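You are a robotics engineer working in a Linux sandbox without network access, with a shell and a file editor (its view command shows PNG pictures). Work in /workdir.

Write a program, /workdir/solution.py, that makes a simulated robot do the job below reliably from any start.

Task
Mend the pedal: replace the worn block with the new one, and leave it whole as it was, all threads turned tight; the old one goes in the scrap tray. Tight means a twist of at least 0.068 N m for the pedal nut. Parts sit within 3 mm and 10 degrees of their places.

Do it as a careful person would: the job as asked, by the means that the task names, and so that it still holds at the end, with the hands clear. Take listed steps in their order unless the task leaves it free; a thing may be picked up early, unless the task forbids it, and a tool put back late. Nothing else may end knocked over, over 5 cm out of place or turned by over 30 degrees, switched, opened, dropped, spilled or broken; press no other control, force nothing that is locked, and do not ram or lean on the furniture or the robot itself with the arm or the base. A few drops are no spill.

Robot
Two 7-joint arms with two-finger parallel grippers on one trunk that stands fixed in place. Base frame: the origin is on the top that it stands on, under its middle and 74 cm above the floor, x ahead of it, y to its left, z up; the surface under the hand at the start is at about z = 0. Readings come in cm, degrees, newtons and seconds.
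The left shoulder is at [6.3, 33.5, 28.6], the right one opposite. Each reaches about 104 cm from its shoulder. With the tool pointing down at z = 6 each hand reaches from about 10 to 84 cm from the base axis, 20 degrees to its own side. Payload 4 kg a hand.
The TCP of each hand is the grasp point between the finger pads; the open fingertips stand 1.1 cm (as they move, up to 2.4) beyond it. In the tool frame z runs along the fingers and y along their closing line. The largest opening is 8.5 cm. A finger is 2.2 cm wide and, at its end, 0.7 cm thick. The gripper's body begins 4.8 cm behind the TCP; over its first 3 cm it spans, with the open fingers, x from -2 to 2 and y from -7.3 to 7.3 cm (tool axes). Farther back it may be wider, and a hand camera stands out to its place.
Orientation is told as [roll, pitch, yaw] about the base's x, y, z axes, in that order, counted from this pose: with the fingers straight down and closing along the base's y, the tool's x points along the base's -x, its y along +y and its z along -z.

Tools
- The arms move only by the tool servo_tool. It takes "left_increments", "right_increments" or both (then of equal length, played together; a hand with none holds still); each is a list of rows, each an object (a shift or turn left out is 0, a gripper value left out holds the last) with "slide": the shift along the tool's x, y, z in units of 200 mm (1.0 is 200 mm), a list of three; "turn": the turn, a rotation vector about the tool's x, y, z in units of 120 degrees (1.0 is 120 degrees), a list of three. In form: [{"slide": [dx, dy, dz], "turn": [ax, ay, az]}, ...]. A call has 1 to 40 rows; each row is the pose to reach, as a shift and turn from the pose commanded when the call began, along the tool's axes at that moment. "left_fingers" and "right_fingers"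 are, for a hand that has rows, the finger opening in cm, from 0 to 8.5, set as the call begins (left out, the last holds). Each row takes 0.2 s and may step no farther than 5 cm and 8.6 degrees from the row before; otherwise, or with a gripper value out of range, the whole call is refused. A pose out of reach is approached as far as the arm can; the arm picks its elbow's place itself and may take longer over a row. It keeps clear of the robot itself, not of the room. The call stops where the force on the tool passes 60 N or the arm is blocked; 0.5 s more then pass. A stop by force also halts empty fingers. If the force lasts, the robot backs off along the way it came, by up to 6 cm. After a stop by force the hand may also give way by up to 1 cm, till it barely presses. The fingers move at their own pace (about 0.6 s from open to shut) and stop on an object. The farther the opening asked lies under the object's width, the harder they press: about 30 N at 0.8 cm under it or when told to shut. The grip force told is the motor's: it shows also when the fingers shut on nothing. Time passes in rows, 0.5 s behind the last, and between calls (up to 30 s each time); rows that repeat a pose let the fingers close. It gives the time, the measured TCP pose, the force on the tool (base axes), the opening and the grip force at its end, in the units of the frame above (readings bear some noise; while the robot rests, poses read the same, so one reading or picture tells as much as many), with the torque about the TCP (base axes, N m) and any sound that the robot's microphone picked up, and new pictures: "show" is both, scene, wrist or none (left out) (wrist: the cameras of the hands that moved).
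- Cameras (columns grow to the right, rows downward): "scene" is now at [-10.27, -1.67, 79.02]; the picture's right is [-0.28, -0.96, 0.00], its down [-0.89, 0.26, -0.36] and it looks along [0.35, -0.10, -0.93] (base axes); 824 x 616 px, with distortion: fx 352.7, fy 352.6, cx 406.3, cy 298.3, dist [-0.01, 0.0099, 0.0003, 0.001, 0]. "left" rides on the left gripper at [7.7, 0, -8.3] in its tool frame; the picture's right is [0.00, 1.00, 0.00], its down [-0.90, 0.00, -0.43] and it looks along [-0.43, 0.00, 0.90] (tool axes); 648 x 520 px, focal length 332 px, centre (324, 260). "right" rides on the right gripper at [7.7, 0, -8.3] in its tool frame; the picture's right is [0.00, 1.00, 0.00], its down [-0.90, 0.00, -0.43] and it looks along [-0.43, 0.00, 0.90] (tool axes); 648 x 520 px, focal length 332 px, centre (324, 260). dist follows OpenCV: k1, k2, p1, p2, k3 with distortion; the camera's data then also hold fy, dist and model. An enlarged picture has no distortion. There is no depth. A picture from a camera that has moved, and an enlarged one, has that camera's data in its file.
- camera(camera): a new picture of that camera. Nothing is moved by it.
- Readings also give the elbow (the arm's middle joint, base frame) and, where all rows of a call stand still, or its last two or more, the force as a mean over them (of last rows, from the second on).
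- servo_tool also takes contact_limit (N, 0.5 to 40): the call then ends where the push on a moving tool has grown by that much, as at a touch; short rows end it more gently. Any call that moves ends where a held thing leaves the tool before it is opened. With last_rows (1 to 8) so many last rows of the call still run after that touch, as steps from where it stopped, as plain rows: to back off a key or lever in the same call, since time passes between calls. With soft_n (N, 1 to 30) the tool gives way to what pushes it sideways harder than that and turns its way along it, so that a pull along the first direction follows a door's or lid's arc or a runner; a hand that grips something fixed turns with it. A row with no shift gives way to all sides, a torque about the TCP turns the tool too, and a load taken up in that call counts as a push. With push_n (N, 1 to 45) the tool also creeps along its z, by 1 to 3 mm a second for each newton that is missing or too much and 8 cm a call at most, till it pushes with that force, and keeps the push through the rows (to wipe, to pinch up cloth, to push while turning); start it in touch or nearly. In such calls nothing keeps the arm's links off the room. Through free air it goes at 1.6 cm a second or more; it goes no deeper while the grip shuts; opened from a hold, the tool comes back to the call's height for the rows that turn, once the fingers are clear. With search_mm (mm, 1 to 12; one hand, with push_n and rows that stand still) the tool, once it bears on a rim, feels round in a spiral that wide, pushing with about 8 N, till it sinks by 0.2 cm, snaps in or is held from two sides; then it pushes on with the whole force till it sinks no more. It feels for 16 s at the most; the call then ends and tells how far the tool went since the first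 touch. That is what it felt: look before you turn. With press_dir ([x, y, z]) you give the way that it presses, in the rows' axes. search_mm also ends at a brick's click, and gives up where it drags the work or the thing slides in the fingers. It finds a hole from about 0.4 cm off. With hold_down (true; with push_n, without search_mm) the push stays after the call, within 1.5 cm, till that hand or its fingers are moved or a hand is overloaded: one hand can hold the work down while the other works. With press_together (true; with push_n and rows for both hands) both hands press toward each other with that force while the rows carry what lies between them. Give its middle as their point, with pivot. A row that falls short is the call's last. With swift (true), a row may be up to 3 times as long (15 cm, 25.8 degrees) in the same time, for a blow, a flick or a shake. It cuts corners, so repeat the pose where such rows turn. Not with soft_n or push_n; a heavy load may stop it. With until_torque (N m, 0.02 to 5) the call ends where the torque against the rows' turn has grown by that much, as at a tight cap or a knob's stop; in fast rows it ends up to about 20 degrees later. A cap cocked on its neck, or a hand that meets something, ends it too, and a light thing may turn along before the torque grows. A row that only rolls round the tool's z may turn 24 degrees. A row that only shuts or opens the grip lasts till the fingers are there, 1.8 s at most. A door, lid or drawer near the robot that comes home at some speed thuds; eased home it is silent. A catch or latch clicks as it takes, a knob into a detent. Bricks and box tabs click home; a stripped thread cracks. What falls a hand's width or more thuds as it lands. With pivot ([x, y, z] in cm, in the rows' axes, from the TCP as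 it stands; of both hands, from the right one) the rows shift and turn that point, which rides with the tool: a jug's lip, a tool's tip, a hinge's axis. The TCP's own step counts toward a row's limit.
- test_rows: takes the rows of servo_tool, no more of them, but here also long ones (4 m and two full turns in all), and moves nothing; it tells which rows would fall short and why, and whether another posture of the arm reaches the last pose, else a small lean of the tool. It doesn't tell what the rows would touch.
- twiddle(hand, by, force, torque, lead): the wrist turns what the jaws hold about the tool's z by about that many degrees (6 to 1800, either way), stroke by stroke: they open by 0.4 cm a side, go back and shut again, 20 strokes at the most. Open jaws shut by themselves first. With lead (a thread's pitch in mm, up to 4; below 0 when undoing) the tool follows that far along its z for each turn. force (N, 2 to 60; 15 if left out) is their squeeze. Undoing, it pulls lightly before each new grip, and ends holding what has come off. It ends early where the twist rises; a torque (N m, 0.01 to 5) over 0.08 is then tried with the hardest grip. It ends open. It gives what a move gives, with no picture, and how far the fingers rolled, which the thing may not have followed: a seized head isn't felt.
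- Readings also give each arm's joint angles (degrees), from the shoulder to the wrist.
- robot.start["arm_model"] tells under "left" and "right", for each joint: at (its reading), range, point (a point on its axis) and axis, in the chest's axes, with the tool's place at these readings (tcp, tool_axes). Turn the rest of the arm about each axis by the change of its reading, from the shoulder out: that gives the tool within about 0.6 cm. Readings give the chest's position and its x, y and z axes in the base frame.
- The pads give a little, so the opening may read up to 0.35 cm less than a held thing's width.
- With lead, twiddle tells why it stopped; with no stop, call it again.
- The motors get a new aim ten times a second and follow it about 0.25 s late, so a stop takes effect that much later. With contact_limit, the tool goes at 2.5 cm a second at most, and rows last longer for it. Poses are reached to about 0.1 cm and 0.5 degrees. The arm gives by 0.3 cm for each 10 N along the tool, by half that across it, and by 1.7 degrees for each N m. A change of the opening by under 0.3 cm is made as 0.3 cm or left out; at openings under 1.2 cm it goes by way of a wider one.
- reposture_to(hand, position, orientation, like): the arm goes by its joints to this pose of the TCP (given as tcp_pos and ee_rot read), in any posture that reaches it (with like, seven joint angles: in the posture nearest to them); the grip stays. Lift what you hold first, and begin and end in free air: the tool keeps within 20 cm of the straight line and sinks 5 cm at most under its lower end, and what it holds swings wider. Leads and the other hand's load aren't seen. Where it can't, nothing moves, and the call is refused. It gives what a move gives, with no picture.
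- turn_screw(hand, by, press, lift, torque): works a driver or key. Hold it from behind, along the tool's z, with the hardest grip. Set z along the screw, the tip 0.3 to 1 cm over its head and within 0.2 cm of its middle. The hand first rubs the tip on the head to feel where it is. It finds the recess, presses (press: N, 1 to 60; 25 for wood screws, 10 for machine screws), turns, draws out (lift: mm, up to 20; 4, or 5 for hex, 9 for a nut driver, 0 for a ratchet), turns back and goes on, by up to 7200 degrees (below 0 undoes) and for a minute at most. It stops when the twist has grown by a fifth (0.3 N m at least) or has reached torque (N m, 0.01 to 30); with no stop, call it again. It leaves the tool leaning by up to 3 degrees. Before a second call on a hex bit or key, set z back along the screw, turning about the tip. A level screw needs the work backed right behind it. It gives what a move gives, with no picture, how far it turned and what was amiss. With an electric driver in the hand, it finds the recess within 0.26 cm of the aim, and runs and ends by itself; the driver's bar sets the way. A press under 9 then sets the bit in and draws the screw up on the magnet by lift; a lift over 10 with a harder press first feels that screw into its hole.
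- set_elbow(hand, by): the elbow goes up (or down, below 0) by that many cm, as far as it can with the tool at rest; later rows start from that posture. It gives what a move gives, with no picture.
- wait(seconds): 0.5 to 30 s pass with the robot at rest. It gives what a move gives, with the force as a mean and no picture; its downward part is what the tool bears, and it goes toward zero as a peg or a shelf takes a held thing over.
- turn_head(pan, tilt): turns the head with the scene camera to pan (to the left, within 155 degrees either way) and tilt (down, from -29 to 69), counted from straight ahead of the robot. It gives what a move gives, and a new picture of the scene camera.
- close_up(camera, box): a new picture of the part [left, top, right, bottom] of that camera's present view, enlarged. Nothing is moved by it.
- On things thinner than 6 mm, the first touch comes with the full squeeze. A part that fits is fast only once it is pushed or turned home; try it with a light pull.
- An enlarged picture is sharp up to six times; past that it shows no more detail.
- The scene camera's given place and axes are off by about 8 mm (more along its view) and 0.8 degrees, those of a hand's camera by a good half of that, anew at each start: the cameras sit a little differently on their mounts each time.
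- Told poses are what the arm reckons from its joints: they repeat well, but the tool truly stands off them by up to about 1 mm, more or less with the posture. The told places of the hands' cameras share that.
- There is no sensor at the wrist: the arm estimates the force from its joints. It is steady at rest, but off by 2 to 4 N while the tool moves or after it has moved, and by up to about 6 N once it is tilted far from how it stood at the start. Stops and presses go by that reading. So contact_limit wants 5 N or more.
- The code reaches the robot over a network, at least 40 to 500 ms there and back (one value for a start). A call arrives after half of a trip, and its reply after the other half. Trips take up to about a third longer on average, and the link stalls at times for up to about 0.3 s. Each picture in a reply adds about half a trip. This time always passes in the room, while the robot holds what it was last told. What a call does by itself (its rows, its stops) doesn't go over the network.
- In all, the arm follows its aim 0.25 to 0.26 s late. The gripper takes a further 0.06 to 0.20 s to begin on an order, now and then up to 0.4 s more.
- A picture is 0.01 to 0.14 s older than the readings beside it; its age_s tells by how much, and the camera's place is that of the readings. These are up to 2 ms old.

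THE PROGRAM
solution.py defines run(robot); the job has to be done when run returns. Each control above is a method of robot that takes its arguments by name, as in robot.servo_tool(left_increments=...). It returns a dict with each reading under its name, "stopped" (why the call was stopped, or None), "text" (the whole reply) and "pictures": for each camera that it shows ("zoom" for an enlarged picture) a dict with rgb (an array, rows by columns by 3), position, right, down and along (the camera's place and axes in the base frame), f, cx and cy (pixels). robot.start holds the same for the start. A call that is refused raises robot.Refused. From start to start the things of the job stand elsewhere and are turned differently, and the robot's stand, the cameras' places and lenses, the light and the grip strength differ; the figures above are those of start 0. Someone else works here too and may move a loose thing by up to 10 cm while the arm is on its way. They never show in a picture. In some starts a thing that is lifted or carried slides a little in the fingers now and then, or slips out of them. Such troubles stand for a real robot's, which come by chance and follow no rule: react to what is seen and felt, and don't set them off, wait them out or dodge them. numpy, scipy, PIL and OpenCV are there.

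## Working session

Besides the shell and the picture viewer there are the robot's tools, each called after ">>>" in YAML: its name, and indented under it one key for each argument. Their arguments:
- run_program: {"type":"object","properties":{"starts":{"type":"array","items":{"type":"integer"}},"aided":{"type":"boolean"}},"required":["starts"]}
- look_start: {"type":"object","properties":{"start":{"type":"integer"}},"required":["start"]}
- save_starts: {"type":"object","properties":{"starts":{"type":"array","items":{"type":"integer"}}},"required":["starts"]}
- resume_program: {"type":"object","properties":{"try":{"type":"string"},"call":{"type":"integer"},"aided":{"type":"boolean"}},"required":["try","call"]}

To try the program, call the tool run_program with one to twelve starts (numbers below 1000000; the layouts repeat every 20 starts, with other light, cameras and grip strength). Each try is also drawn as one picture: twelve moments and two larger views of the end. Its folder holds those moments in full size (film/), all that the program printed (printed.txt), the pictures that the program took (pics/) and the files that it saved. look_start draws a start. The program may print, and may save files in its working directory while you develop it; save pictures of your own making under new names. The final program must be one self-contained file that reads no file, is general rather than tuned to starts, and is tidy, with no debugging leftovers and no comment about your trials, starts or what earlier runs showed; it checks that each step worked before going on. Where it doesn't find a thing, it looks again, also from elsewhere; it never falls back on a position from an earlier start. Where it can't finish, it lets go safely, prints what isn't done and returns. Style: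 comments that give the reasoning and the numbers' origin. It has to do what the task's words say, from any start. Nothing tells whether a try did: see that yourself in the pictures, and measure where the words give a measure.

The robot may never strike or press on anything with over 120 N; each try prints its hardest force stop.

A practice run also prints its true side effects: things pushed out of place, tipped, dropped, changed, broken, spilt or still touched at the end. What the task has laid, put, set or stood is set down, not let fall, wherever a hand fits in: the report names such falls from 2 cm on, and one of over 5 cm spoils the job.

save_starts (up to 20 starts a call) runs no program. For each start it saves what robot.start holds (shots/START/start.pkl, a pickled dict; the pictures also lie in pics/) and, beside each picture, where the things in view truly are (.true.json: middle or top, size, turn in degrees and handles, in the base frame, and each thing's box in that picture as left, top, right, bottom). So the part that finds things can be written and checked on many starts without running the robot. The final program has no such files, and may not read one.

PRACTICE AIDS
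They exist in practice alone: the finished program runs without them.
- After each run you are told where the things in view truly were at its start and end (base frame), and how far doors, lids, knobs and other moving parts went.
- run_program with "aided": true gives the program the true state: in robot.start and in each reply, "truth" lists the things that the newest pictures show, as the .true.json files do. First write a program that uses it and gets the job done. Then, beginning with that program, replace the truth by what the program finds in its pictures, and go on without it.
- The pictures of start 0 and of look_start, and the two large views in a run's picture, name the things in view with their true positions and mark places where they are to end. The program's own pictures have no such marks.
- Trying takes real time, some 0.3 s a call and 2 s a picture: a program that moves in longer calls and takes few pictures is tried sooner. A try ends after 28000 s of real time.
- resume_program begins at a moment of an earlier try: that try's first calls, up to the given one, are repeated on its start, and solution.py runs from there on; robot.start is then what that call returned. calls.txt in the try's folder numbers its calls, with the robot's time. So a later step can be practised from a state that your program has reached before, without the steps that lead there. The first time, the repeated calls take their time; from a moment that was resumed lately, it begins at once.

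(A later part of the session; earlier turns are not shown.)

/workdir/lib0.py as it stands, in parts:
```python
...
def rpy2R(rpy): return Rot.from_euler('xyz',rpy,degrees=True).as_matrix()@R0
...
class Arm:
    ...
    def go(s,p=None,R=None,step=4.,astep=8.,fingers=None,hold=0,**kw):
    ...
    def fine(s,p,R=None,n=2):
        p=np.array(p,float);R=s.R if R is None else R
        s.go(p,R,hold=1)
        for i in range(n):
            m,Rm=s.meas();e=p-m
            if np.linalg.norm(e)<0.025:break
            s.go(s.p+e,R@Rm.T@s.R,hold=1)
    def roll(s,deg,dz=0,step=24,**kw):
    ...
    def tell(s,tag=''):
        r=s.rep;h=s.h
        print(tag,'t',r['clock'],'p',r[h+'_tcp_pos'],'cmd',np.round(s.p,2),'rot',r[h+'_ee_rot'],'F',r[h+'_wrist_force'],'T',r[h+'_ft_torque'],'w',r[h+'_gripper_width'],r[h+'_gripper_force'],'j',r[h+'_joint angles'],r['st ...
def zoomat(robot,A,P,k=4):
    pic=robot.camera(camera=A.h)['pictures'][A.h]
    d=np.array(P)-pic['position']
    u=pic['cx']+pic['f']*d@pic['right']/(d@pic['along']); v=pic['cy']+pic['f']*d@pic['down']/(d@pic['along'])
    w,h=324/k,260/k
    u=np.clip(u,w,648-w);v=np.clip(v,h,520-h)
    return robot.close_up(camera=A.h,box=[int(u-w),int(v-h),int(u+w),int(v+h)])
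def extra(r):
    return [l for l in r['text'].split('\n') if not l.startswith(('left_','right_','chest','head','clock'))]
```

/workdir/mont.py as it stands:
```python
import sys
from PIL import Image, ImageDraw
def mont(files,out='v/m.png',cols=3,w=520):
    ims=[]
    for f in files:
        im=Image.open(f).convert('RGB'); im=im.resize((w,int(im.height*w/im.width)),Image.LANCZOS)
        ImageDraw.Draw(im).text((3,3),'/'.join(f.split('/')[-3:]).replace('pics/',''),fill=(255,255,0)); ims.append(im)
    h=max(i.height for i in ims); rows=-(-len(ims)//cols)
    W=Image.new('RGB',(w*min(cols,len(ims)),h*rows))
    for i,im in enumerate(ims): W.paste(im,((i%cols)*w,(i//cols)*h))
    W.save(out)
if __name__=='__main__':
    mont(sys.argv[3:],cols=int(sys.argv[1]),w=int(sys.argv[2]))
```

```bash
cd /workdir; cat runs/012_start0/printed.txt | cut -c1-290; python3 mont.py 3 500 $(ls runs/012_start0/pics/*zoom.png | tail -5)
```

```text
 t 759.5 p [23.37, 4.65, 16.32] cmd [23.41  4.68 16.32] rot [-0.1, 0.1, -34.2] F [1.5, 1.3, 2.0] T [-0.14, 0.19, 0.05] w 1.92 0.0 j [94.2, 27.6, 41.4, 106.1, -22.2, 54.7, 102.9] None
 t 827.5 p [23.88, 4.49, 15.94] cmd [23.88  4.49 15.94] rot [-0.2, 0.4, -154.7] F [-0.8, 0.8, 1.0] T [-0.14, -0.2, 0.16] w 1.84 0.1 j [70.8, 24.0, 8.8, 106.1, -4.5, 49.8, -34.6] None
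['fingers rolled: 641.0', 'strokes: 8']
 t 845.3 p [23.83, 4.47, 15.93] cmd [23.83  4.47 15.93] rot [-0.1, -0.2, 96.6] F [0.8, 1.2, 1.2] T [-0.14, -0.03, 0.08] w 1.64 0.0 j [88.7, 26.3, 34.0, 106.6, -18.3, 52.3, -129.6] the twist at the wrist rose to the torque asked for
['fingers rolled: 66.0', 'strokes: 3', 'stopped: the twist at the wrist rose to the torque asked for']
 t 858.9 p [23.83, 4.46, 15.95] cmd [23.83  4.46 15.95] rot [-0.4, -0.2, 97.4] F [-0.4, 0.3, 1.0] T [-0.04, -0.11, 0.12] w 1.84 0.0 j [88.1, 26.0, 32.7, 106.6, -17.3, 52.0, -129.8] None
['fingers rolled: 60.0', 'strokes: 2']
 t 861.5 p [23.83, 4.46, 15.95] cmd [23.83  4.46 15.95] rot [-0.4, -0.2, 97.4] F [-0.4, 0.3, 1.0] T [-0.05, -0.1, 0.13] w 1.16 29.8 j [88.1, 26.0, 32.8, 106.6, -17.3, 52.0, -129.9] None
 t 863.6 p [23.83, 4.46, 15.95] cmd [23.83  4.46 15.95] rot [-0.4, -0.2, 95.7] F [0.1, -1.0, 1.2] T [0.17, -0.09, 0.03] w 1.16 29.6 j [88.4, 26.1, 33.2, 106.6, -17.5, 52.0, -131.3] None
 t 865.7 p [23.83, 4.46, 15.95] cmd [23.83  4.46 15.95] rot [-0.4, -0.2, 93.7] F [0.7, -0.1, 0.3] T [0.03, 0.16, -0.01] w 1.16 30.0 j [88.7, 26.2, 33.7, 106.6, -17.8, 52.1, -133.1] None
 t 867.8 p [23.83, 4.46, 15.94] cmd [23.83  4.46 15.95] rot [-0.4, -0.2, 91.7] F [0.5, 0.4, 0.5] T [-0.06, -0.01, -0.05] w 1.16 29.5 j [89.1, 26.3, 34.2, 106.7, -18.1, 52.2, -134.8] None
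 t 869.9 p [23.83, 4.46, 15.94] cmd [23.83  4.46 15.95] rot [-0.4, -0.2, 89.5] F [0.1, -0.1, 1.0] T [-0.04, -0.09, 0.06] w 1.16 29.6 j [89.5, 26.4, 34.8, 106.6, -18.4, 52.3, -136.7] None
 t 872.1 p [23.83, 4.46, 15.94] cmd [23.83  4.46 15.95] rot [-0.4, -0.2, 87.8] F [-0.2, 0.1, 0.4] T [-0.04, -0.03, 0.13] w 1.16 29.4 j [89.8, 26.5, 35.2, 106.7, -18.6, 52.3, -138.2] None
 t 874.2 p [23.83, 4.46, 15.94] cmd [23.83  4.46 15.95] rot [-0.4, -0.2, 85.4] F [-0.2, 0.3, 0.8] T [-0.13, -0.08, 0.1] w 1.16 30.1 j [90.2, 26.6, 35.8, 106.7, -19.0, 52.5, -140.2] None
 t 876.3 p [23.83, 4.46, 15.94] cmd [23.83  4.46 15.95] rot [-0.3, -0.2, 83.6] F [1.4, 0.8, -0.1] T [-0.09, 0.15, 0.03] w 1.16 29.6 j [90.5, 26.7, 36.3, 106.7, -19.3, 52.6, -141.8] None
 t 878.4 p [23.83, 4.47, 15.94] cmd [23.83  4.46 15.95] rot [-0.3, -0.2, 81.6] F [1.2, 0.3, 0.9] T [0.03, 0.1, 0.03] w 1.16 30.3 j [90.8, 26.8, 36.8, 106.7, -19.6, 52.7, -143.5] None
 t 880.8 p [23.83, 4.46, 15.94] cmd [23.83  4.46 15.95] rot [-0.3, -0.2, 81.6] F [0.8, 0.2, 1.2] T [0.04, 0.11, 0.02] w 1.92 0.1 j [90.8, 26.8, 36.8, 106.7, -19.6, 52.7, -143.5] None
```

View /workdir/v/m.png

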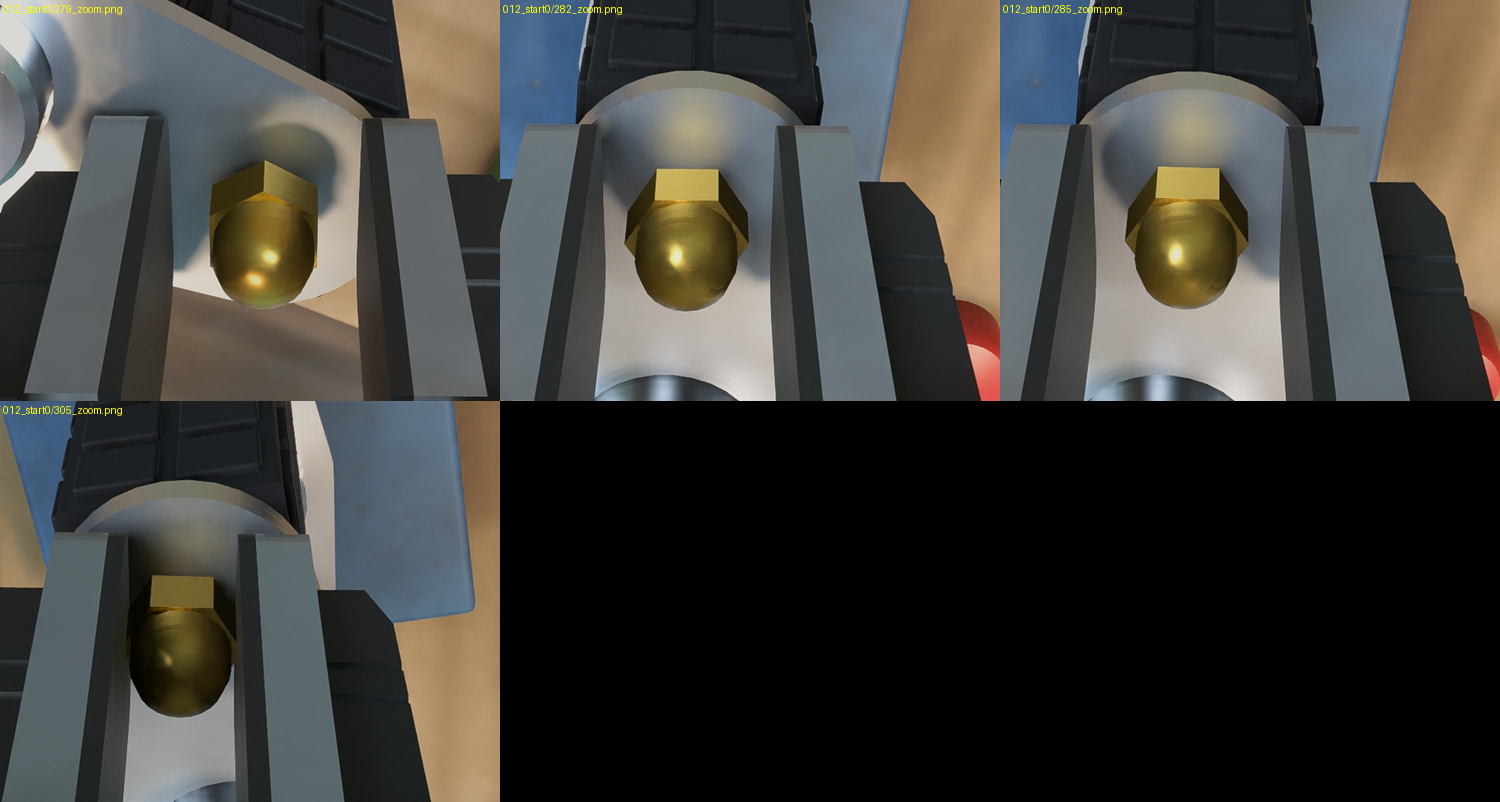

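```bash
cd /workdir; tail -5 runs/012_start0/calls.txt; cat >> lib0.py <<'EOF'
def tr(r,*names):
    return [(t['name'][:9],t['centre'],t['yaw'],t['tilt']) for t in r['truth'] if t['name'] in names and t['centre'][2]>5]
EOF
cat lib0.py > solution.py; cat >> solution.py <<'EOF'
def run(robot):
    A=Arm(robot,'right')
    A.go(None,rpy2R([0,0,81.6]))
    A.roll(-270,step=8);A.tell()
    A.fine([23.85,4.47,15.98]);A.tell()
    for s in range(4):
        A.go(fingers=0.0,hold=3);A.tell()
        stop=False
        for k in range(12):
            r=A.roll(20,step=5)
            t=tr(r,'pedal nut','pedal body')
            print(k,r['right_ee_rot'],r['right_ft_torque'][2],r['right_wrist_force'],r['right_gripper_width'],t,[l for l in extra(r) if 'allow' not in l])
            b=[x for x in t if x[0]=='pedal bod']
            if b and abs(b[0][2]+88)>25: stop=True;break
        A.go(fingers=1.9,hold=3)
        if stop:break
        A.roll(-240,step=12);A.go(A.p-[0,0,0.03])
    zoomat(robot,A,A.p-[0,0,2],4)
EOF
```

```text
268 878.4 s wait
269 878.6 s camera
270 878.9 s close_up
271 880.8 s servo_tool
272 881.9 s servo_tool
```

>>> resume_program:
  try: "runs/012_start0"
  call: 271
  aided: true

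```text
start 0: the program ran to its end; ended at 1003 s after 69 calls; force stops 0; side effects: none; picture: runs/013_start0/film.png
truly, at the start (base frame, cm): rubber block middle [23.5, 11.3, 9.4], turned -90.0 degrees; new block middle [31.2, 9.4, 4.7], turned -78.0 degrees; end plate middle [23.5, 8.0, 13.3], turned -90.0 degrees; pedal nut middle [23.5, 11.3, 14.0], turned -90.0 degrees; pedal nut middle [23.5, 4.7, 14.0], turned -90.0 degrees; pedal cap middle [23.5, 8.0, 14.2], turned -90.0 degrees; worn block middle [23.5, 4.7, 9.4], turned -90.0 degrees; ped scrap top [23.0, -8.5, 1.3], turned -90.0 degrees; pedal leaflet middle [51.1, 2.3, 13.3], turned -91.0 degrees; scrap tray middle [23.0, -8.5, 2.3], turned -90.0 degrees; pedal body middle [23.5, 8.0, 7.5], turned -90.0 degrees
truly, at the end (base frame, cm): rubber block middle [23.6, 11.1, 9.4], turned -88.0 degrees; new block middle [23.9, 4.5, 9.4], turned 2.0 degrees; end plate middle [23.8, 7.8, 13.3], turned -88.0 degrees; pedal nut middle [16.8, 22.8, 1.5], turned 127.0 degrees; pedal nut middle [23.8, 4.4, 14.0], turned -128.0 degrees; pedal cap middle [16.6, 17.2, 1.6], turned -91.0 degrees; worn block middle [22.8, -8.4, 5.1], turned -90.0 degrees; ped scrap top [22.9, -8.5, 1.3], turned -90.0 degrees; pedal body middle [23.7, 7.7, 7.5], turned -88.0 degrees; pedal board middle [22.9, 8.0, 0.8], turned -90.0 degrees; scrap tray middle [22.9, -8.5, 2.3], turned -90.0 degrees; pedal leaflet middle [51.6, 2.4, 13.3], turned -90.0 degrees
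 nut', [23.9, 4.5, 14.0], -19.0, 0), ('pedal bod', [23.7, 7.8, 7.5], -88.0, 0)] []
8 [0.0, -0.1, 171.7] 0.18 [0.1, 0.9, 0.2] 1.12 [('pedal nut', [23.9, 4.5, 14.0], -19.0, 0), ('pedal bod', [23.7, 7.8, 7.5], -88.0, 0)] []
9 [-0.1, -0.2, 151.7] 0.12 [0.2, -0.5, 0.0] 1.12 [('pedal nut', [23.9, 4.5, 14.0], -20.0, 0), ('pedal bod', [23.7, 7.8, 7.5], -88.0, 0)] []
10 [-0.1, -0.2, 131.6] 0.12 [-0.6, 0.1, 0.7] 1.0 [('pedal nut', [23.9, 4.5, 14.0], -19.0, 0), ('pedal bod', [23.7, 7.8, 7.5], -88.0, 0)] []
11 [0.0, 0.0, 111.6] 0.05 [0.1, -1.5, 2.6] 1.12 [('pedal nut', [23.9, 4.5, 14.0], -20.0, 0), ('pedal bod', [23.7, 7.8, 7.5], -88.0, 0)] []
 t 976.1 p [23.85, 4.48, 15.93] cmd [23.85  4.47 15.89] rot [-0.1, -0.1, -8.3] F [0.9, 0.3, 2.1] T [-0.11, 0.03, 0.04] w 1.12 29.8 j [41.1, 28.5, -33.2, 104.4, 19.3, 52.9, 88.7] None
0 [0.2, 0.0, -28.3] 0.01 [-0.6, -0.1, 1.5] 1.12 [('pedal nut', [23.9, 4.5, 14.0], -40.0, 0), ('pedal bod', [23.7, 7.8, 7.5], -88.0, 0)] []
1 [0.2, 0.0, -48.2] 0.13 [0.5, -0.5, 1.0] 1.12 [('pedal nut', [23.9, 4.5, 14.0], -60.0, 0), ('pedal bod', [23.7, 7.8, 7.5], -88.0, 0)] []
2 [0.0, 0.1, -68.3] 0.22 [-0.1, -0.2, 1.1] 1.12 [('pedal nut', [23.9, 4.5, 14.0], -80.0, 0), ('pedal bod', [23.7, 7.8, 7.5], -88.0, 0)] []
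3 [0.0, 0.1, -88.3] 0.08 [0.4, -0.5, 1.2] 1.12 [('pedal nut', [23.9, 4.5, 14.0], -99.0, 0), ('pedal bod', [23.7, 7.8, 7.5], -88.0, 0)] []
4 [-0.2, 0.2, -108.4] 0.06 [1.5, 0.6, 0.4] 1.16 [('pedal nut', [23.9, 4.5, 14.0], -107.0, 0), ('pedal bod', [23.7, 7.8, 7.5], -88.0, 0)] []
5 [-0.3, 0.2, -128.4] 0.17 [0.2, 0.0, 0.7] 1.04 [('pedal nut', [23.9, 4.5, 14.0], -106.0, 0), ('pedal bod', [23.7, 7.8, 7.5], -88.0, 0)] []
6 [-0.1, 0.0, -148.1] 0.07 [0.3, 0.1, 1.2] 1.08 [('pedal nut', [23.9, 4.5, 14.0], -110.0, 0), ('pedal bod', [23.7, 7.8, 7.5], -88.0, 0)] []
7 [-0.3, 0.0, -168.1] 0.26 [0.3, 0.0, 0.3] 1.08 [('pedal nut', [23.9, 4.5, 14.0], -126.0, 0), ('pedal bod', [23.7, 7.8, 7.5], -88.0, 0)] []
8 [0.0, -0.2, 171.6] 0.13 [0.3, 0.4, 1.4] 1.16 [('pedal nut', [23.8, 4.5, 14.0], -128.0, 0), ('pedal bod', [23.7, 7.8, 7.5], -88.0, 0)] []
9 [-0.1, -0.2, 151.4] -0.07 [0.4, -0.8, 2.1] 1.08 [('pedal nut', [23.8, 4.5, 14.0], -128.0, 0), ('pedal bod', [23.7, 7.8, 7.5], -88.0, 0)] []
10 [-0.1, -0.2, 131.8] 0.22 [0.4, -0.9, 1.4] 1.08 [('pedal nut', [23.9, 4.5, 14.0], -128.0, 0), ('pedal bod', [23.7, 7.8, 7.5], -88.0, 0)] []
11 [0.1, -0.3, 111.8] 0.12 [0.7, 0.5, 1.8] 1.16 [('pedal nut', [23.8, 4.5, 14.0], -128.0, 0), ('pedal bod', [23.7, 7.8, 7.5], -88.0, 0)] []
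```

```bash
cd /workdir; cat runs/013_start0/printed.txt | cut -c1-200
```

```text
 t 889.2 p [23.81, 4.49, 15.99] cmd [23.82  4.46 15.93] rot [0.3, 0.0, -8.2] F [0.8, 0.6, 1.0] T [-0.03, 0.07, 0.04] w 1.92 0.0 j [40.6, 28.3, -33.6, 104.7, 19.3, 52.5, 88.9] None
 t 890.3 p [23.86, 4.46, 15.99] cmd [23.85  4.47 15.98] rot [0.3, 0.0, -8.4] F [0.7, 0.8, 0.9] T [-0.07, 0.03, 0.0] w 1.92 0.1 j [40.6, 28.3, -33.5, 104.7, 19.2, 52.5, 88.8] None
 t 892.2 p [23.86, 4.46, 15.99] cmd [23.85  4.47 15.98] rot [0.2, 0.0, -8.4] F [0.4, 0.7, 1.0] T [-0.09, 0.03, -0.02] w 1.0 30.0 j [40.6, 28.3, -33.6, 104.6, 19.2, 52.5, 88.8] None
0 [0.1, 0.1, -28.6] 0.04 [0.3, -0.2, 0.6] 1.0 [('pedal nut', [23.9, 4.5, 14.2], -179.0, 0), ('pedal bod', [23.7, 7.8, 7.5], -88.0, 0)] []
1 [0.0, 0.2, -48.3] 0.05 [0.3, 0.1, 1.1] 1.0 [('pedal nut', [23.9, 4.5, 14.2], 162.0, 0), ('pedal bod', [23.7, 7.8, 7.5], -88.0, 0)] []
2 [-0.1, 0.2, -68.6] 0.08 [0.4, 0.7, 1.4] 1.0 [('pedal nut', [23.9, 4.5, 14.2], 141.0, 0), ('pedal bod', [23.7, 7.8, 7.5], -88.0, 0)] []
3 [-0.1, 0.2, -88.6] 0.01 [0.6, 1.0, 1.0] 1.0 [('pedal nut', [23.9, 4.5, 14.2], 121.0, 0), ('pedal bod', [23.7, 7.8, 7.5], -88.0, 0)] []
4 [-0.2, 0.2, -108.4] -0.04 [-0.6, -0.3, 0.8] 1.0 [('pedal nut', [23.9, 4.5, 14.2], 101.0, 0), ('pedal bod', [23.7, 7.8, 7.5], -88.0, 0)] []
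5 [-0.3, 0.2, -128.6] 0.07 [-2.1, 0.8, 2.3] 1.0 [('pedal nut', [23.9, 4.5, 14.2], 81.0, 0), ('pedal bod', [23.7, 7.8, 7.5], -88.0, 0)] []
6 [-0.2, 0.0, -148.4] 0.04 [-1.2, 1.4, 1.7] 1.0 [('pedal nut', [23.9, 4.5, 14.2], 61.0, 0), ('pedal bod', [23.7, 7.8, 7.5], -88.0, 0)] []
7 [-0.3, -0.1, -168.3] 0.16 [-3.7, 1.1, 1.8] 1.0 [('pedal nut', [23.9, 4.5, 14.1], 42.0, 0), ('pedal bod', [23.7, 7.8, 7.5], -88.0, 0)] []
8 [-0.3, -0.1, 171.6] 0.07 [-2.9, 1.6, -0.2] 1.0 [('pedal nut', [23.9, 4.5, 14.1], 22.0, 0), ('pedal bod', [23.7, 7.8, 7.5], -88.0, 0)] []
9 [-0.1, -0.2, 151.6] 0.04 [0.1, 0.9, 0.3] 1.0 [('pedal nut', [23.9, 4.5, 14.1], 2.0, 0), ('pedal bod', [23.7, 7.8, 7.5], -88.0, 0)] []
10 [-0.2, -0.2, 131.9] 0.1 [1.1, 0.2, 0.1] 1.0 [('pedal nut', [23.9, 4.5, 14.1], -18.0, 0), ('pedal bod', [23.7, 7.8, 7.5], -88.0, 0)] []
11 [0.0, 0.0, 111.5] 0.09 [0.3, 0.8, -3.5] 1.0 [('pedal nut', [23.9, 4.5, 14.1], -38.0, 0), ('pedal bod', [23.7, 7.8, 7.5], -88.0, 0)] []
 t 921.8 p [23.86, 4.45, 16.04] cmd [23.85  4.47 15.95] rot [0.1, -0.1, -8.6] F [0.2, 0.2, 0.3] T [-0.05, 0.08, 0.07] w 1.0 29.5 j [40.8, 28.3, -33.5, 104.5, 19.3, 52.8, 88.4] None
0 [0.1, -0.1, -28.3] 0.0 [0.8, -0.4, 0.9] 1.0 [('pedal nut', [23.9, 4.5, 14.1], -58.0, 0), ('pedal bod', [23.7, 7.8, 7.5], -88.0, 0)] []
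1 [0.1, -0.1, -48.4] 0.1 [-0.1, -0.8, 0.2] 1.0 [('pedal nut', [23.9, 4.5, 14.1], -78.0, 0), ('pedal bod', [23.7, 7.8, 7.5], -88.0, 0)] []
2 [0.0, -0.1, -68.6] 0.16 [0.4, 0.5, 0.3] 1.0 [('pedal nut', [23.9, 4.5, 14.1], -98.0, 0), ('pedal bod', [23.7, 7.8, 7.5], -88.0, 0)] []
3 [0.0, -0.1, -88.3] 0.03 [0.5, -0.7, 0.5] 1.0 [('pedal nut', [23.9, 4.5, 14.1], -118.0, 0), ('pedal bod', [23.7, 7.8, 7.5], -88.0, 0)] []
4 [-0.1, -0.1, -108.5] 0.0 [0.1, -0.3, 1.4] 1.0 [('pedal nut', [23.9, 4.5, 14.1], -138.0, 0), ('pedal bod', [23.7, 7.8, 7.5], -88.0, 0)] []
5 [-0.1, -0.1, -128.5] 0.15 [-0.3, -0.1, 0.5] 1.0 [('pedal nut', [23.9, 4.5, 14.1], -158.0, 0), ('pedal bod', [23.7, 7.8, 7.5], -88.0, 0)] []
6 [-0.1, -0.1, -148.4] 0.11 [1.0, 0.0, 0.2] 1.0 [('pedal nut', [23.9, 4.5, 14.1], -178.0, 0), ('pedal bod', [23.7, 7.8, 7.5], -88.0, 0)] []
7 [-0.1, -0.1, -168.7] 0.07 [-0.1, -0.3, 0.2] 1.0 [('pedal nut', [23.9, 4.5, 14.1], 162.0, 0), ('pedal bod', [23.7, 7.8, 7.5], -88.0, 0)] []
8 [-0.1, -0.1, 171.8] 0.04 [-0.3, -0.6, 0.9] 1.0 [('pedal nut', [23.9, 4.5, 14.1], 142.0, 0), ('pedal bod', [23.7, 7.8, 7.5], -88.0, 0)] []
9 [-0.1, -0.1, 151.7] -0.01 [0.1, -0.1, 1.2] 1.0 [('pedal nut', [23.9, 4.5, 14.1], 122.0, 0), ('pedal bod', [23.7, 7.8, 7.5], -88.0, 0)] []
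10 [-0.1, -0.2, 131.5] 0.01 [0.4, 1.1, 0.6] 1.0 [('pedal nut', [23.9, 4.5, 14.1], 102.0, 0), ('pedal bod', [23.7, 7.8, 7.5], -88.0, 0)] []
11 [-0.1, -0.2, 111.4] 0.07 [0.1, 1.0, 1.1] 1.0 [('pedal nut', [23.9, 4.5, 14.1], 82.0, 0), ('pedal bod', [23.7, 7.8, 7.5], -88.0, 0)] []
 t 948.9 p [23.88, 4.47, 16.0] cmd [23.85  4.47 15.92] rot [-0.2, -0.2, -8.2] F [0.2, 0.6, 0.9] T [-0.24, -0.03, 0.06] w 1.0 29.5 j [41.4, 28.3, -32.8, 104.3, 19.0, 53.0, 89.1] None
0 [0.1, 0.0, -28.4] 0.11 [-0.1, -0.9, 1.4] 1.0 [('pedal nut', [23.9, 4.5, 14.1], 62.0, 0), ('pedal bod', [23.7, 7.8, 7.5], -88.0, 0)] []
1 [0.1, 0.0, -48.6] 0.02 [0.8, 0.3, 0.7] 1.0 [('pedal nut', [23.9, 4.5, 14.0], 41.0, 0), ('pedal bod', [23.7, 7.8, 7.5], -88.0, 0)] []
2 [0.0, 0.0, -68.3] 0.15 [0.1, 0.7, 0.3] 1.0 [('pedal nut', [23.9, 4.5, 14.0], 22.0, 0), ('pedal bod', [23.7, 7.8, 7.5], -88.0, 0)] []
3 [-0.1, 0.0, -88.3] 0.12 [1.4, -1.0, 0.6] 1.0 [('pedal nut', [23.9, 4.5, 14.0], 2.0, 0), ('pedal bod', [23.7, 7.8, 7.5], -88.0, 0)] []
4 [-0.2, 0.0, -108.1] 0.24 [1.8, -0.4, -1.1] 1.08 [('pedal nut', [23.9, 4.5, 14.0], -10.0, 0), ('pedal bod', [23.7, 7.8, 7.5], -88.0, 0)] []
5 [0.0, 0.1, -128.1] 0.09 [-0.4, 0.4, 0.1] 1.12 [('pedal nut', [23.9, 4.5, 14.0], -19.0, 0), ('pedal bod', [23.7, 7.8, 7.5], -88.0, 0)] []
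6 [-0.2, 0.0, -148.3] -0.01 [0.9, -0.9, 1.2] 1.12 [('pedal nut', [23.9, 4.5, 14.0], -19.0, 0), ('pedal bod', [23.7, 7.8, 7.5], -88.0, 0)] []
7 [-0.3, 0.0, -168.3] -0.01 [1.3, -0.1, -0.3] 1.0 [('pedal nut', [23.9, 4.5, 14.0], -19.0, 0), ('pedal bod', [23.7, 7.8, 7.5], -88.0, 0)] []
8 [0.0, -0.1, 171.7] 0.18 [0.1, 0.9, 0.2] 1.12 [('pedal nut', [23.9, 4.5, 14.0], -19.0, 0), ('pedal bod', [23.7, 7.8, 7.5], -88.0, 0)] []
9 [-0.1, -0.2, 151.7] 0.12 [0.2, -0.5, 0.0] 1.12 [('pedal nut', [23.9, 4.5, 14.0], -20.0, 0), ('pedal bod', [23.7, 7.8, 7.5], -88.0, 0)] []
10 [-0.1, -0.2, 131.6] 0.12 [-0.6, 0.1, 0.7] 1.0 [('pedal nut', [23.9, 4.5, 14.0], -19.0, 0), ('pedal bod', [23.7, 7.8, 7.5], -88.0, 0)] []
11 [0.0, 0.0, 111.6] 0.05 [0.1, -1.5, 2.6] 1.12 [('pedal nut', [23.9, 4.5, 14.0], -20.0, 0), ('pedal bod', [23.7, 7.8, 7.5], -88.0, 0)] []
 t 976.1 p [23.85, 4.48, 15.93] cmd [23.85  4.47 15.89] rot [-0.1, -0.1, -8.3] F [0.9, 0.3, 2.1] T [-0.11, 0.03, 0.04] w 1.12 29.8 j [41.1, 28.5, -33.2, 104.4, 19.3, 52.9, 88.7] None
0 [0.2, 0.0, -28.3] 0.01 [-0.6, -0.1, 1.5] 1.12 [('pedal nut', [23.9, 4.5, 14.0], -40.0, 0), ('pedal bod', [23.7, 7.8, 7.5], -88.0, 0)] []
1 [0.2, 0.0, -48.2] 0.13 [0.5, -0.5, 1.0] 1.12 [('pedal nut', [23.9, 4.5, 14.0], -60.0, 0), ('pedal bod', [23.7, 7.8, 7.5], -88.0, 0)] []
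2 [0.0, 0.1, -68.3] 0.22 [-0.1, -0.2, 1.1] 1.12 [('pedal nut', [23.9, 4.5, 14.0], -80.0, 0), ('pedal bod', [23.7, 7.8, 7.5], -88.0, 0)] []
3 [0.0, 0.1, -88.3] 0.08 [0.4, -0.5, 1.2] 1.12 [('pedal nut', [23.9, 4.5, 14.0], -99.0, 0), ('pedal bod', [23.7, 7.8, 7.5], -88.0, 0)] []
4 [-0.2, 0.2, -108.4] 0.06 [1.5, 0.6, 0.4] 1.16 [('pedal nut', [23.9, 4.5, 14.0], -107.0, 0), ('pedal bod', [23.7, 7.8, 7.5], -88.0, 0)] []
5 [-0.3, 0.2, -128.4] 0.17 [0.2, 0.0, 0.7] 1.04 [('pedal nut', [23.9, 4.5, 14.0], -106.0, 0), ('pedal bod', [23.7, 7.8, 7.5], -88.0, 0)] []
6 [-0.1, 0.0, -148.1] 0.07 [0.3, 0.1, 1.2] 1.08 [('pedal nut', [23.9, 4.5, 14.0], -110.0, 0), ('pedal bod', [23.7, 7.8, 7.5], -88.0, 0)] []
7 [-0.3, 0.0, -168.1] 0.26 [0.3, 0.0, 0.3] 1.08 [('pedal nut', [23.9, 4.5, 14.0], -126.0, 0), ('pedal bod', [23.7, 7.8, 7.5], -88.0, 0)] []
8 [0.0, -0.2, 171.6] 0.13 [0.3, 0.4, 1.4] 1.16 [('pedal nut', [23.8, 4.5, 14.0], -128.0, 0), ('pedal bod', [23.7, 7.8, 7.5], -88.0, 0)] []
9 [-0.1, -0.2, 151.4] -0.07 [0.4, -0.8, 2.1] 1.08 [('pedal nut', [23.8, 4.5, 14.0], -128.0, 0), ('pedal bod', [23.7, 7.8, 7.5], -88.0, 0)] []
10 [-0.1, -0.2, 131.8] 0.22 [0.4, -0.9, 1.4] 1.08 [('pedal nut', [23.9, 4.5, 14.0], -128.0, 0), ('pedal bod', [23.7, 7.8, 7.5], -88.0, 0)] []
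11 [0.1, -0.3, 111.8] 0.12 [0.7, 0.5, 1.8] 1.16 [('pedal nut', [23.8, 4.5, 14.0], -128.0, 0), ('pedal bod', [23.7, 7.8, 7.5], -88.0, 0)] []
```

```bash
cd /workdir; cat lib0.py > solution.py; cat >> solution.py <<'EOF'
def tq(robot,n=1):
    return np.mean([robot.wait(seconds=0.5)['right_ft_torque'][2] for i in range(n)])
def run(robot):
    A=Arm(robot,'right')
    for z in (16.1,16.0,15.93):
      for turn in (3,6,10,15,22,32,45):
        nut=[t for t in A.rep['truth'] if t['name']=='pedal nut' and t['centre'][1]<6][0]
        y=nut['yaw']-90; y=(y+60+30)%60-30-60
        A.go([23.5,4.7,z],rpy2R([0,0,y]),hold=1)
        r0=A.go(fingers=0.0,hold=3)
        r=A.roll(turn,step=3)
        t1=tq(robot)
        r2=A.go(fingers=1.9,hold=2)
        t2=tq(robot)
        print(z,turn,'z',r['right_tcp_pos'][2],'w',r0['right_gripper_width'],r['right_gripper_width'],r['right_gripper_force'],'T',r0['right_ft_torque'][2],r['right_ft_torque'][2],t1,r2['right_ft_torque'][2],t2,'dT %.2f'%(t1-t2),'Fz',r['right_wrist_force'][2],[x[2] for x in tr(r2,'pedal nut','pedal body')],[l for l in extra(r) if 'allow' not in l])
EOF
```

```text
(no output)
```

>>> resume_program:
  try: "runs/005_start0"
  call: 31
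  aided: true

```text
start 0: the program ran to its end; ended at 240 s after 126 calls; force stops 0; side effects: none; picture: runs/014_start0/film.png
truly, at the start (base frame, cm): rubber block middle [23.5, 11.3, 9.4], turned -90.0 degrees; new block middle [31.2, 9.4, 4.7], turned -78.0 degrees; end plate middle [23.5, 8.0, 13.3], turned -90.0 degrees; pedal nut middle [23.5, 11.3, 14.0], turned -90.0 degrees; pedal nut middle [23.5, 4.7, 14.0], turned -90.0 degrees; pedal cap middle [23.5, 8.0, 14.2], turned -90.0 degrees; worn block middle [23.5, 4.7, 9.4], turned -90.0 degrees; ped scrap top [23.0, -8.5, 1.3], turned -90.0 degrees; pedal leaflet middle [51.1, 2.3, 13.3], turned -91.0 degrees; scrap tray middle [23.0, -8.5, 2.3], turned -90.0 degrees; pedal body middle [23.5, 8.0, 7.5], turned -90.0 degrees
truly, at the end (base frame, cm): rubber block middle [23.6, 11.3, 9.4], turned -91.0 degrees; new block middle [31.2, 9.4, 4.7], turned -78.0 degrees; end plate middle [23.5, 8.0, 13.3], turned -91.0 degrees; pedal nut middle [23.6, 11.3, 14.0], turned -90.0 degrees; pedal nut middle [23.5, 4.7, 14.0], turned 134.0 degrees; pedal cap middle [16.6, 17.1, 1.6], turned -91.0 degrees; worn block middle [23.5, 4.7, 9.4], turned -91.0 degrees; ped scrap top [23.0, -8.5, 1.3], turned -90.0 degrees; pedal body middle [23.5, 8.0, 7.5], turned -91.0 degrees; pedal board middle [23.0, 8.0, 0.8], turned -90.0 degrees; scrap tray middle [23.0, -8.5, 2.3], turned -90.0 degrees; pedal leaflet middle [51.1, 2.3, 13.3], turned -91.0 degrees
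16.1 3 z 16.13 w 1.0 1.0 29.7 T 0.09 -0.05 -0.05 -0.02 -0.02 dT -0.03 Fz 0.7 [-90.0, -93.0, -90.0] []
16.1 6 z 16.13 w 1.0 1.0 30.0 T -0.01 0.24 0.21 0.14 0.14 dT 0.07 Fz 0.9 [-90.0, -99.0, -90.0] []
16.1 10 z 16.13 w 1.0 1.0 29.7 T 0.12 0.06 0.03 0.07 0.06 dT -0.03 Fz 1.1 [-90.0, -108.0, -90.0] []
16.1 15 z 16.11 w 1.0 1.04 30.0 T 0.05 0.19 0.15 0.04 0.05 dT 0.10 Fz 2.6 [-90.0, -119.0, -90.0] []
16.1 22 z 16.09 w 1.0 1.12 30.2 T 0.1 0.28 0.2 0.14 0.13 dT 0.07 Fz 0.5 [-90.0, -125.0, -90.0] []
16.1 32 z 16.18 w 1.0 1.04 29.7 T 0.17 0.04 0.03 0.0 -0.01 dT 0.04 Fz 3.7 [-90.0, -146.0, -90.0] []
16.1 45 z 16.18 w 1.0 1.0 30.1 T 0.15 0.06 0.05 0.12 0.11 dT -0.06 Fz 3.4 [-90.0, 178.0, -90.0] []
16.0 3 z 15.99 w 1.0 1.0 30.0 T 0.09 0.18 0.17 0.03 0.02 dT 0.15 Fz 2.4 [-90.0, 178.0, -90.0] []
16.0 6 z 16.0 w 1.0 1.04 30.1 T 0.09 0.23 0.22 0.1 0.11 dT 0.11 Fz 0.7 [-90.0, 178.0, -90.0] []
16.0 10 z 16.0 w 1.0 1.08 29.5 T 0.02 0.19 0.15 0.04 0.05 dT 0.10 Fz 0.4 [-90.0, 178.0, -90.0] []
16.0 15 z 16.01 w 1.0 1.12 29.9 T 0.01 0.27 0.23 0.13 0.12 dT 0.11 Fz 1.0 [-90.0, 177.0, -90.0] []
16.0 22 z 16.01 w 1.0 1.12 29.7 T 0.01 0.2 0.13 0.0 0.0 dT 0.13 Fz 0.8 [-90.0, 177.0, -90.0] []
16.0 32 z 16.03 w 1.0 1.16 30.2 T 0.03 0.2 0.14 0.08 0.07 dT 0.07 Fz 1.2 [-90.0, 171.0, -91.0] []
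16.0 45 z 16.03 w 1.0 1.12 29.8 T 0.04 0.09 0.0 0.07 0.06 dT -0.06 Fz 1.2 [-90.0, 171.0, -91.0] []
15.93 3 z 15.94 w 1.0 1.04 29.8 T -0.01 0.25 0.24 0.15 0.16 dT 0.08 Fz 1.4 [-90.0, 171.0, -91.0] []
15.93 6 z 15.97 w 1.0 1.04 30.3 T 0.04 0.29 0.2 0.07 0.07 dT 0.13 Fz 3.0 [-90.0, 171.0, -91.0] []
15.93 10 z 15.98 w 1.0 1.08 29.9 T 0.01 0.23 0.1 0.02 0.03 dT 0.07 Fz 1.2 [-90.0, 171.0, -91.0] []
15.93 15 z 15.92 w 1.0 1.12 29.5 T 0.04 0.26 0.21 0.06 0.07 dT 0.14 Fz 1.4 [-90.0, 171.0, -91.0] []
15.93 22 z 15.93 w 1.0 1.12 29.4 T 0.06 0.21 0.12 0.07 0.06 dT 0.06 Fz 4.3 [-90.0, 171.0, -91.0] []
15.93 32 z 15.93 w 1.0 1.16 29.5 T 0.05 0.09 0.0 0.04 0.05 dT -0.05 Fz 3.9 [-91.0, 171.0, -91.0] []
15.93 45 z 15.88 w 1.0 1.08 29.3 T 0.1 0.12 0.11 0.17 0.17 dT -0.06 Fz 0.7 [-90.0, 134.0, -91.0] []
```

```bash
cd /workdir; cat runs/014_start0/printed.txt | cut -c1-200
```

```text
16.1 3 z 16.13 w 1.0 1.0 29.7 T 0.09 -0.05 -0.05 -0.02 -0.02 dT -0.03 Fz 0.7 [-90.0, -93.0, -90.0] []
16.1 6 z 16.13 w 1.0 1.0 30.0 T -0.01 0.24 0.21 0.14 0.14 dT 0.07 Fz 0.9 [-90.0, -99.0, -90.0] []
16.1 10 z 16.13 w 1.0 1.0 29.7 T 0.12 0.06 0.03 0.07 0.06 dT -0.03 Fz 1.1 [-90.0, -108.0, -90.0] []
16.1 15 z 16.11 w 1.0 1.04 30.0 T 0.05 0.19 0.15 0.04 0.05 dT 0.10 Fz 2.6 [-90.0, -119.0, -90.0] []
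16.1 22 z 16.09 w 1.0 1.12 30.2 T 0.1 0.28 0.2 0.14 0.13 dT 0.07 Fz 0.5 [-90.0, -125.0, -90.0] []
16.1 32 z 16.18 w 1.0 1.04 29.7 T 0.17 0.04 0.03 0.0 -0.01 dT 0.04 Fz 3.7 [-90.0, -146.0, -90.0] []
16.1 45 z 16.18 w 1.0 1.0 30.1 T 0.15 0.06 0.05 0.12 0.11 dT -0.06 Fz 3.4 [-90.0, 178.0, -90.0] []
16.0 3 z 15.99 w 1.0 1.0 30.0 T 0.09 0.18 0.17 0.03 0.02 dT 0.15 Fz 2.4 [-90.0, 178.0, -90.0] []
16.0 6 z 16.0 w 1.0 1.04 30.1 T 0.09 0.23 0.22 0.1 0.11 dT 0.11 Fz 0.7 [-90.0, 178.0, -90.0] []
16.0 10 z 16.0 w 1.0 1.08 29.5 T 0.02 0.19 0.15 0.04 0.05 dT 0.10 Fz 0.4 [-90.0, 178.0, -90.0] []
16.0 15 z 16.01 w 1.0 1.12 29.9 T 0.01 0.27 0.23 0.13 0.12 dT 0.11 Fz 1.0 [-90.0, 177.0, -90.0] []
16.0 22 z 16.01 w 1.0 1.12 29.7 T 0.01 0.2 0.13 0.0 0.0 dT 0.13 Fz 0.8 [-90.0, 177.0, -90.0] []
16.0 32 z 16.03 w 1.0 1.16 30.2 T 0.03 0.2 0.14 0.08 0.07 dT 0.07 Fz 1.2 [-90.0, 171.0, -91.0] []
16.0 45 z 16.03 w 1.0 1.12 29.8 T 0.04 0.09 0.0 0.07 0.06 dT -0.06 Fz 1.2 [-90.0, 171.0, -91.0] []
15.93 3 z 15.94 w 1.0 1.04 29.8 T -0.01 0.25 0.24 0.15 0.16 dT 0.08 Fz 1.4 [-90.0, 171.0, -91.0] []
15.93 6 z 15.97 w 1.0 1.04 30.3 T 0.04 0.29 0.2 0.07 0.07 dT 0.13 Fz 3.0 [-90.0, 171.0, -91.0] []
15.93 10 z 15.98 w 1.0 1.08 29.9 T 0.01 0.23 0.1 0.02 0.03 dT 0.07 Fz 1.2 [-90.0, 171.0, -91.0] []
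15.93 15 z 15.92 w 1.0 1.12 29.5 T 0.04 0.26 0.21 0.06 0.07 dT 0.14 Fz 1.4 [-90.0, 171.0, -91.0] []
15.93 22 z 15.93 w 1.0 1.12 29.4 T 0.06 0.21 0.12 0.07 0.06 dT 0.06 Fz 4.3 [-90.0, 171.0, -91.0] []
15.93 32 z 15.93 w 1.0 1.16 29.5 T 0.05 0.09 0.0 0.04 0.05 dT -0.05 Fz 3.9 [-91.0, 171.0, -91.0] []
15.93 45 z 15.88 w 1.0 1.08 29.3 T 0.1 0.12 0.11 0.17 0.17 dT -0.06 Fz 0.7 [-90.0, 134.0, -91.0] []
```

```bash
cd /workdir; tail -2 runs/014_start0/calls.txt; cat lib0.py > solution.py; cat >> solution.py <<'EOF'
def run(robot):
    A=Arm(robot,'right')
    for z in (15.95,15.9,15.93,15.95,15.9,15.93):
      for off in (0,20,40):
        nut=[t for t in A.rep['truth'] if t['name']=='pedal nut' and t['centre'][1]<6][0]
        y=nut['yaw']-90; y=(y+30)%60-30+off
        A.go([23.5,4.7,z],rpy2R([0,0,y]),hold=1)
        r0=A.go(fingers=0.0,hold=2)
        r=A.roll(70,step=10)
        r2=A.go(fingers=1.9,hold=2)
        print(z,off,'z',r['right_tcp_pos'][2],'w',r0['right_gripper_width'],r['right_gripper_width'],'dT %.2f'%(r['right_ft_torque'][2]-r2['right_ft_torque'][2]),'Fz',r['right_wrist_force'][2],[x[2] for x in tr(r2,'pedal nut','pedal body')],[l for l in extra(r) if 'allow' not in l])
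    A.go(A.p+[0,0,3]);A.go([23.5,8,19],rpy2R([0,0,-90]),fingers=4.5);A.go([23.5,8,15.2]);A.go(fingers=0,hold=2);A.tell()
    for k in range(8):
        r=A.go(A.p+[0,0,0.1],hold=1);print(np.round(A.p,2),r['right_tcp_pos'],r['right_wrist_force'],tr(r,'pedal body'))
    A.go([23.5,8,15.2])
    for k in range(6):
        r=A.go(A.p+[0,0.05,0],hold=1);print(np.round(A.p,2),r['right_tcp_pos'],r['right_wrist_force'],tr(r,'pedal body'))
    A.go(fingers=4.5,hold=2);A.tell()
EOF
```

```text
156 238.9 s servo_tool
157 240.1 s wait
```

>>> resume_program:
  try: "runs/014_start0"
  call: 157
  aided: true

```text
start 0: the program ran to its end; ended at 413 s after 92 calls; force stops 0; side effects: none; picture: runs/015_start0/film.png
truly, at the start (base frame, cm): rubber block middle [23.5, 11.3, 9.4], turned -90.0 degrees; new block middle [31.2, 9.4, 4.7], turned -78.0 degrees; end plate middle [23.5, 8.0, 13.3], turned -90.0 degrees; pedal nut middle [23.5, 11.3, 14.0], turned -90.0 degrees; pedal nut middle [23.5, 4.7, 14.0], turned -90.0 degrees; pedal cap middle [23.5, 8.0, 14.2], turned -90.0 degrees; worn block middle [23.5, 4.7, 9.4], turned -90.0 degrees; ped scrap top [23.0, -8.5, 1.3], turned -90.0 degrees; pedal leaflet middle [51.1, 2.3, 13.3], turned -91.0 degrees; scrap tray middle [23.0, -8.5, 2.3], turned -90.0 degrees; pedal body middle [23.5, 8.0, 7.5], turned -90.0 degrees
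truly, at the end (base frame, cm): rubber block middle [23.6, 11.4, 9.4], turned -91.0 degrees; new block middle [31.3, 9.5, 4.7], turned -78.0 degrees; end plate middle [23.6, 8.1, 13.3], turned -91.0 degrees; pedal nut middle [23.7, 11.4, 14.0], turned -90.0 degrees; pedal nut middle [23.5, 4.8, 14.0], turned 121.0 degrees; pedal cap middle [16.7, 17.2, 1.6], turned -91.0 degrees; worn block middle [23.5, 4.8, 9.4], turned -92.0 degrees; ped scrap top [23.0, -8.4, 1.3], turned -90.0 degrees; pedal body middle [23.6, 8.1, 7.5], turned -91.0 degrees; pedal board middle [23.1, 8.1, 0.8], turned -90.0 degrees; scrap tray middle [23.0, -8.4, 2.3], turned -90.0 degrees; pedal leaflet middle [51.1, 2.3, 13.3], turned -91.0 degrees
 1.08 dT -0.19 Fz 0.8 [-90.0, 121.0, -91.0] []
15.93 40 z 16.01 w 1.12 1.16 dT 0.04 Fz 3.5 [-90.0, 121.0, -91.0] []
15.95 0 z 16.03 w 1.0 1.08 dT 0.25 Fz 2.9 [-90.0, 121.0, -91.0] []
15.95 20 z 15.98 w 1.12 1.08 dT -0.16 Fz 2.7 [-90.0, 121.0, -91.0] []
15.95 40 z 16.03 w 1.12 1.16 dT -0.01 Fz 1.3 [-90.0, 121.0, -91.0] []
15.9 0 z 16.0 w 1.0 1.08 dT 0.17 Fz 0.9 [-90.0, 121.0, -91.0] []
15.9 20 z 15.99 w 1.12 1.08 dT -0.20 Fz 0.8 [-90.0, 121.0, -91.0] []
15.9 40 z 15.97 w 1.12 1.16 dT 0.12 Fz 2.2 [-90.0, 121.0, -91.0] []
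15.93 0 z 16.0 w 1.0 1.08 dT 0.19 Fz 3.2 [-90.0, 121.0, -91.0] []
15.93 20 z 16.02 w 1.12 1.08 dT -0.04 Fz 1.9 [-90.0, 121.0, -91.0] []
15.93 40 z 15.99 w 1.12 1.16 dT 0.02 Fz 1.9 [-90.0, 121.0, -91.0] []
 t 393.2 p [23.59, 7.95, 15.22] cmd [23.5  8.  15.2] rot [0.2, -0.1, -90.4] F [0.0, 0.1, 1.7] T [0.14, -0.08, 0.14] w 3.4 29.4 j [57.6, 29.2, -13.3, 99.6, 8.4, 52.2, 15.2] None
[23.5  8.  15.3] [23.58, 7.95, 15.22] [-0.2, 1.0, -1.1] [('pedal bod', [23.6, 8.0, 7.5], -91.0, 0)]
[23.5  8.  15.4] [23.58, 7.94, 15.22] [-0.1, 1.1, -4.6] [('pedal bod', [23.6, 8.0, 7.5], -91.0, 0)]
[23.5  8.  15.5] [23.58, 7.95, 15.22] [-1.1, -1.7, -7.3] [('pedal bod', [23.6, 8.0, 7.5], -91.0, 0)]
[23.5  8.  15.6] [23.58, 7.95, 15.22] [-0.5, 0.5, -10.7] [('pedal bod', [23.6, 8.0, 7.5], -91.0, 0)]
[23.5  8.  15.7] [23.58, 7.94, 15.22] [0.0, 1.5, -12.7] [('pedal bod', [23.6, 8.0, 7.5], -91.0, 0)]
[23.5  8.  15.8] [23.58, 7.95, 15.23] [-0.5, -0.1, -14.3] [('pedal bod', [23.6, 8.0, 7.5], -91.0, 0)]
[23.5  8.  15.9] [23.55, 7.92, 15.28] [0.2, 0.2, -15.9] [('pedal bod', [23.5, 7.9, 7.6], -91.0, 0)]
[23.5  8.  16. ] [23.55, 7.96, 15.32] [0.3, -0.1, -15.9] [('pedal bod', [23.5, 8.0, 7.6], -91.0, 0)]
[23.5   8.05 15.2 ] [23.54, 8.02, 15.21] [-1.2, -3.4, -0.7] [('pedal bod', [23.6, 8.0, 7.5], -92.0, 0)]
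[23.5  8.1 15.2] [23.55, 8.03, 15.21] [-1.3, -5.2, 0.0] [('pedal bod', [23.6, 8.0, 7.5], -91.0, 0)]
[23.5   8.15 15.2 ] [23.55, 8.05, 15.21] [-1.2, -4.8, -0.3] [('pedal bod', [23.6, 8.0, 7.5], -91.0, 0)]
[23.5  8.2 15.2] [23.56, 8.12, 15.25] [-0.5, -5.6, 0.8] [('pedal bod', [23.6, 8.1, 7.6], -91.0, 0)]
[23.5   8.25 15.2 ] [23.56, 8.13, 15.25] [-0.4, -5.5, 0.6] [('pedal bod', [23.6, 8.1, 7.5], -91.0, 0)]
[23.5  8.3 15.2] [23.57, 8.18, 15.27] [-0.5, -5.7, 1.1] [('pedal bod', [23.6, 8.1, 7.6], -91.0, 1)]
 t 413.1 p [23.61, 8.23, 15.17] cmd [23.5  8.3 15.2] rot [-0.2, 0.2, -90.5] F [0.3, 0.3, 0.8] T [-0.01, 0.04, 0.11] w 4.56 0.1 j [57.2, 29.5, -13.6, 99.3, 8.1, 52.1, 15.5] None
```

```bash
cd /workdir; cat runs/015_start0/printed.txt | cut -c1-200 | head -8
```

```text
15.95 0 z 16.01 w 1.0 1.04 dT 0.14 Fz 2.2 [-90.0, 130.0, -91.0] []
15.95 20 z 16.0 w 1.12 1.08 dT -0.12 Fz 1.3 [-90.0, 129.0, -91.0] []
15.95 40 z 16.0 w 1.12 1.12 dT 0.01 Fz 1.3 [-90.0, 122.0, -91.0] []
15.9 0 z 15.95 w 1.0 1.08 dT 0.16 Fz 3.4 [-90.0, 122.0, -91.0] []
15.9 20 z 15.96 w 1.12 1.08 dT -0.07 Fz 2.9 [-90.0, 122.0, -91.0] []
15.9 40 z 15.94 w 1.12 1.16 dT 0.20 Fz 1.9 [-90.0, 121.0, -91.0] []
15.93 0 z 16.0 w 1.0 1.08 dT 0.19 Fz 2.2 [-90.0, 121.0, -91.0] []
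15.93 20 z 16.01 w 1.12 1.08 dT -0.19 Fz 0.8 [-90.0, 121.0, -91.0] []
```

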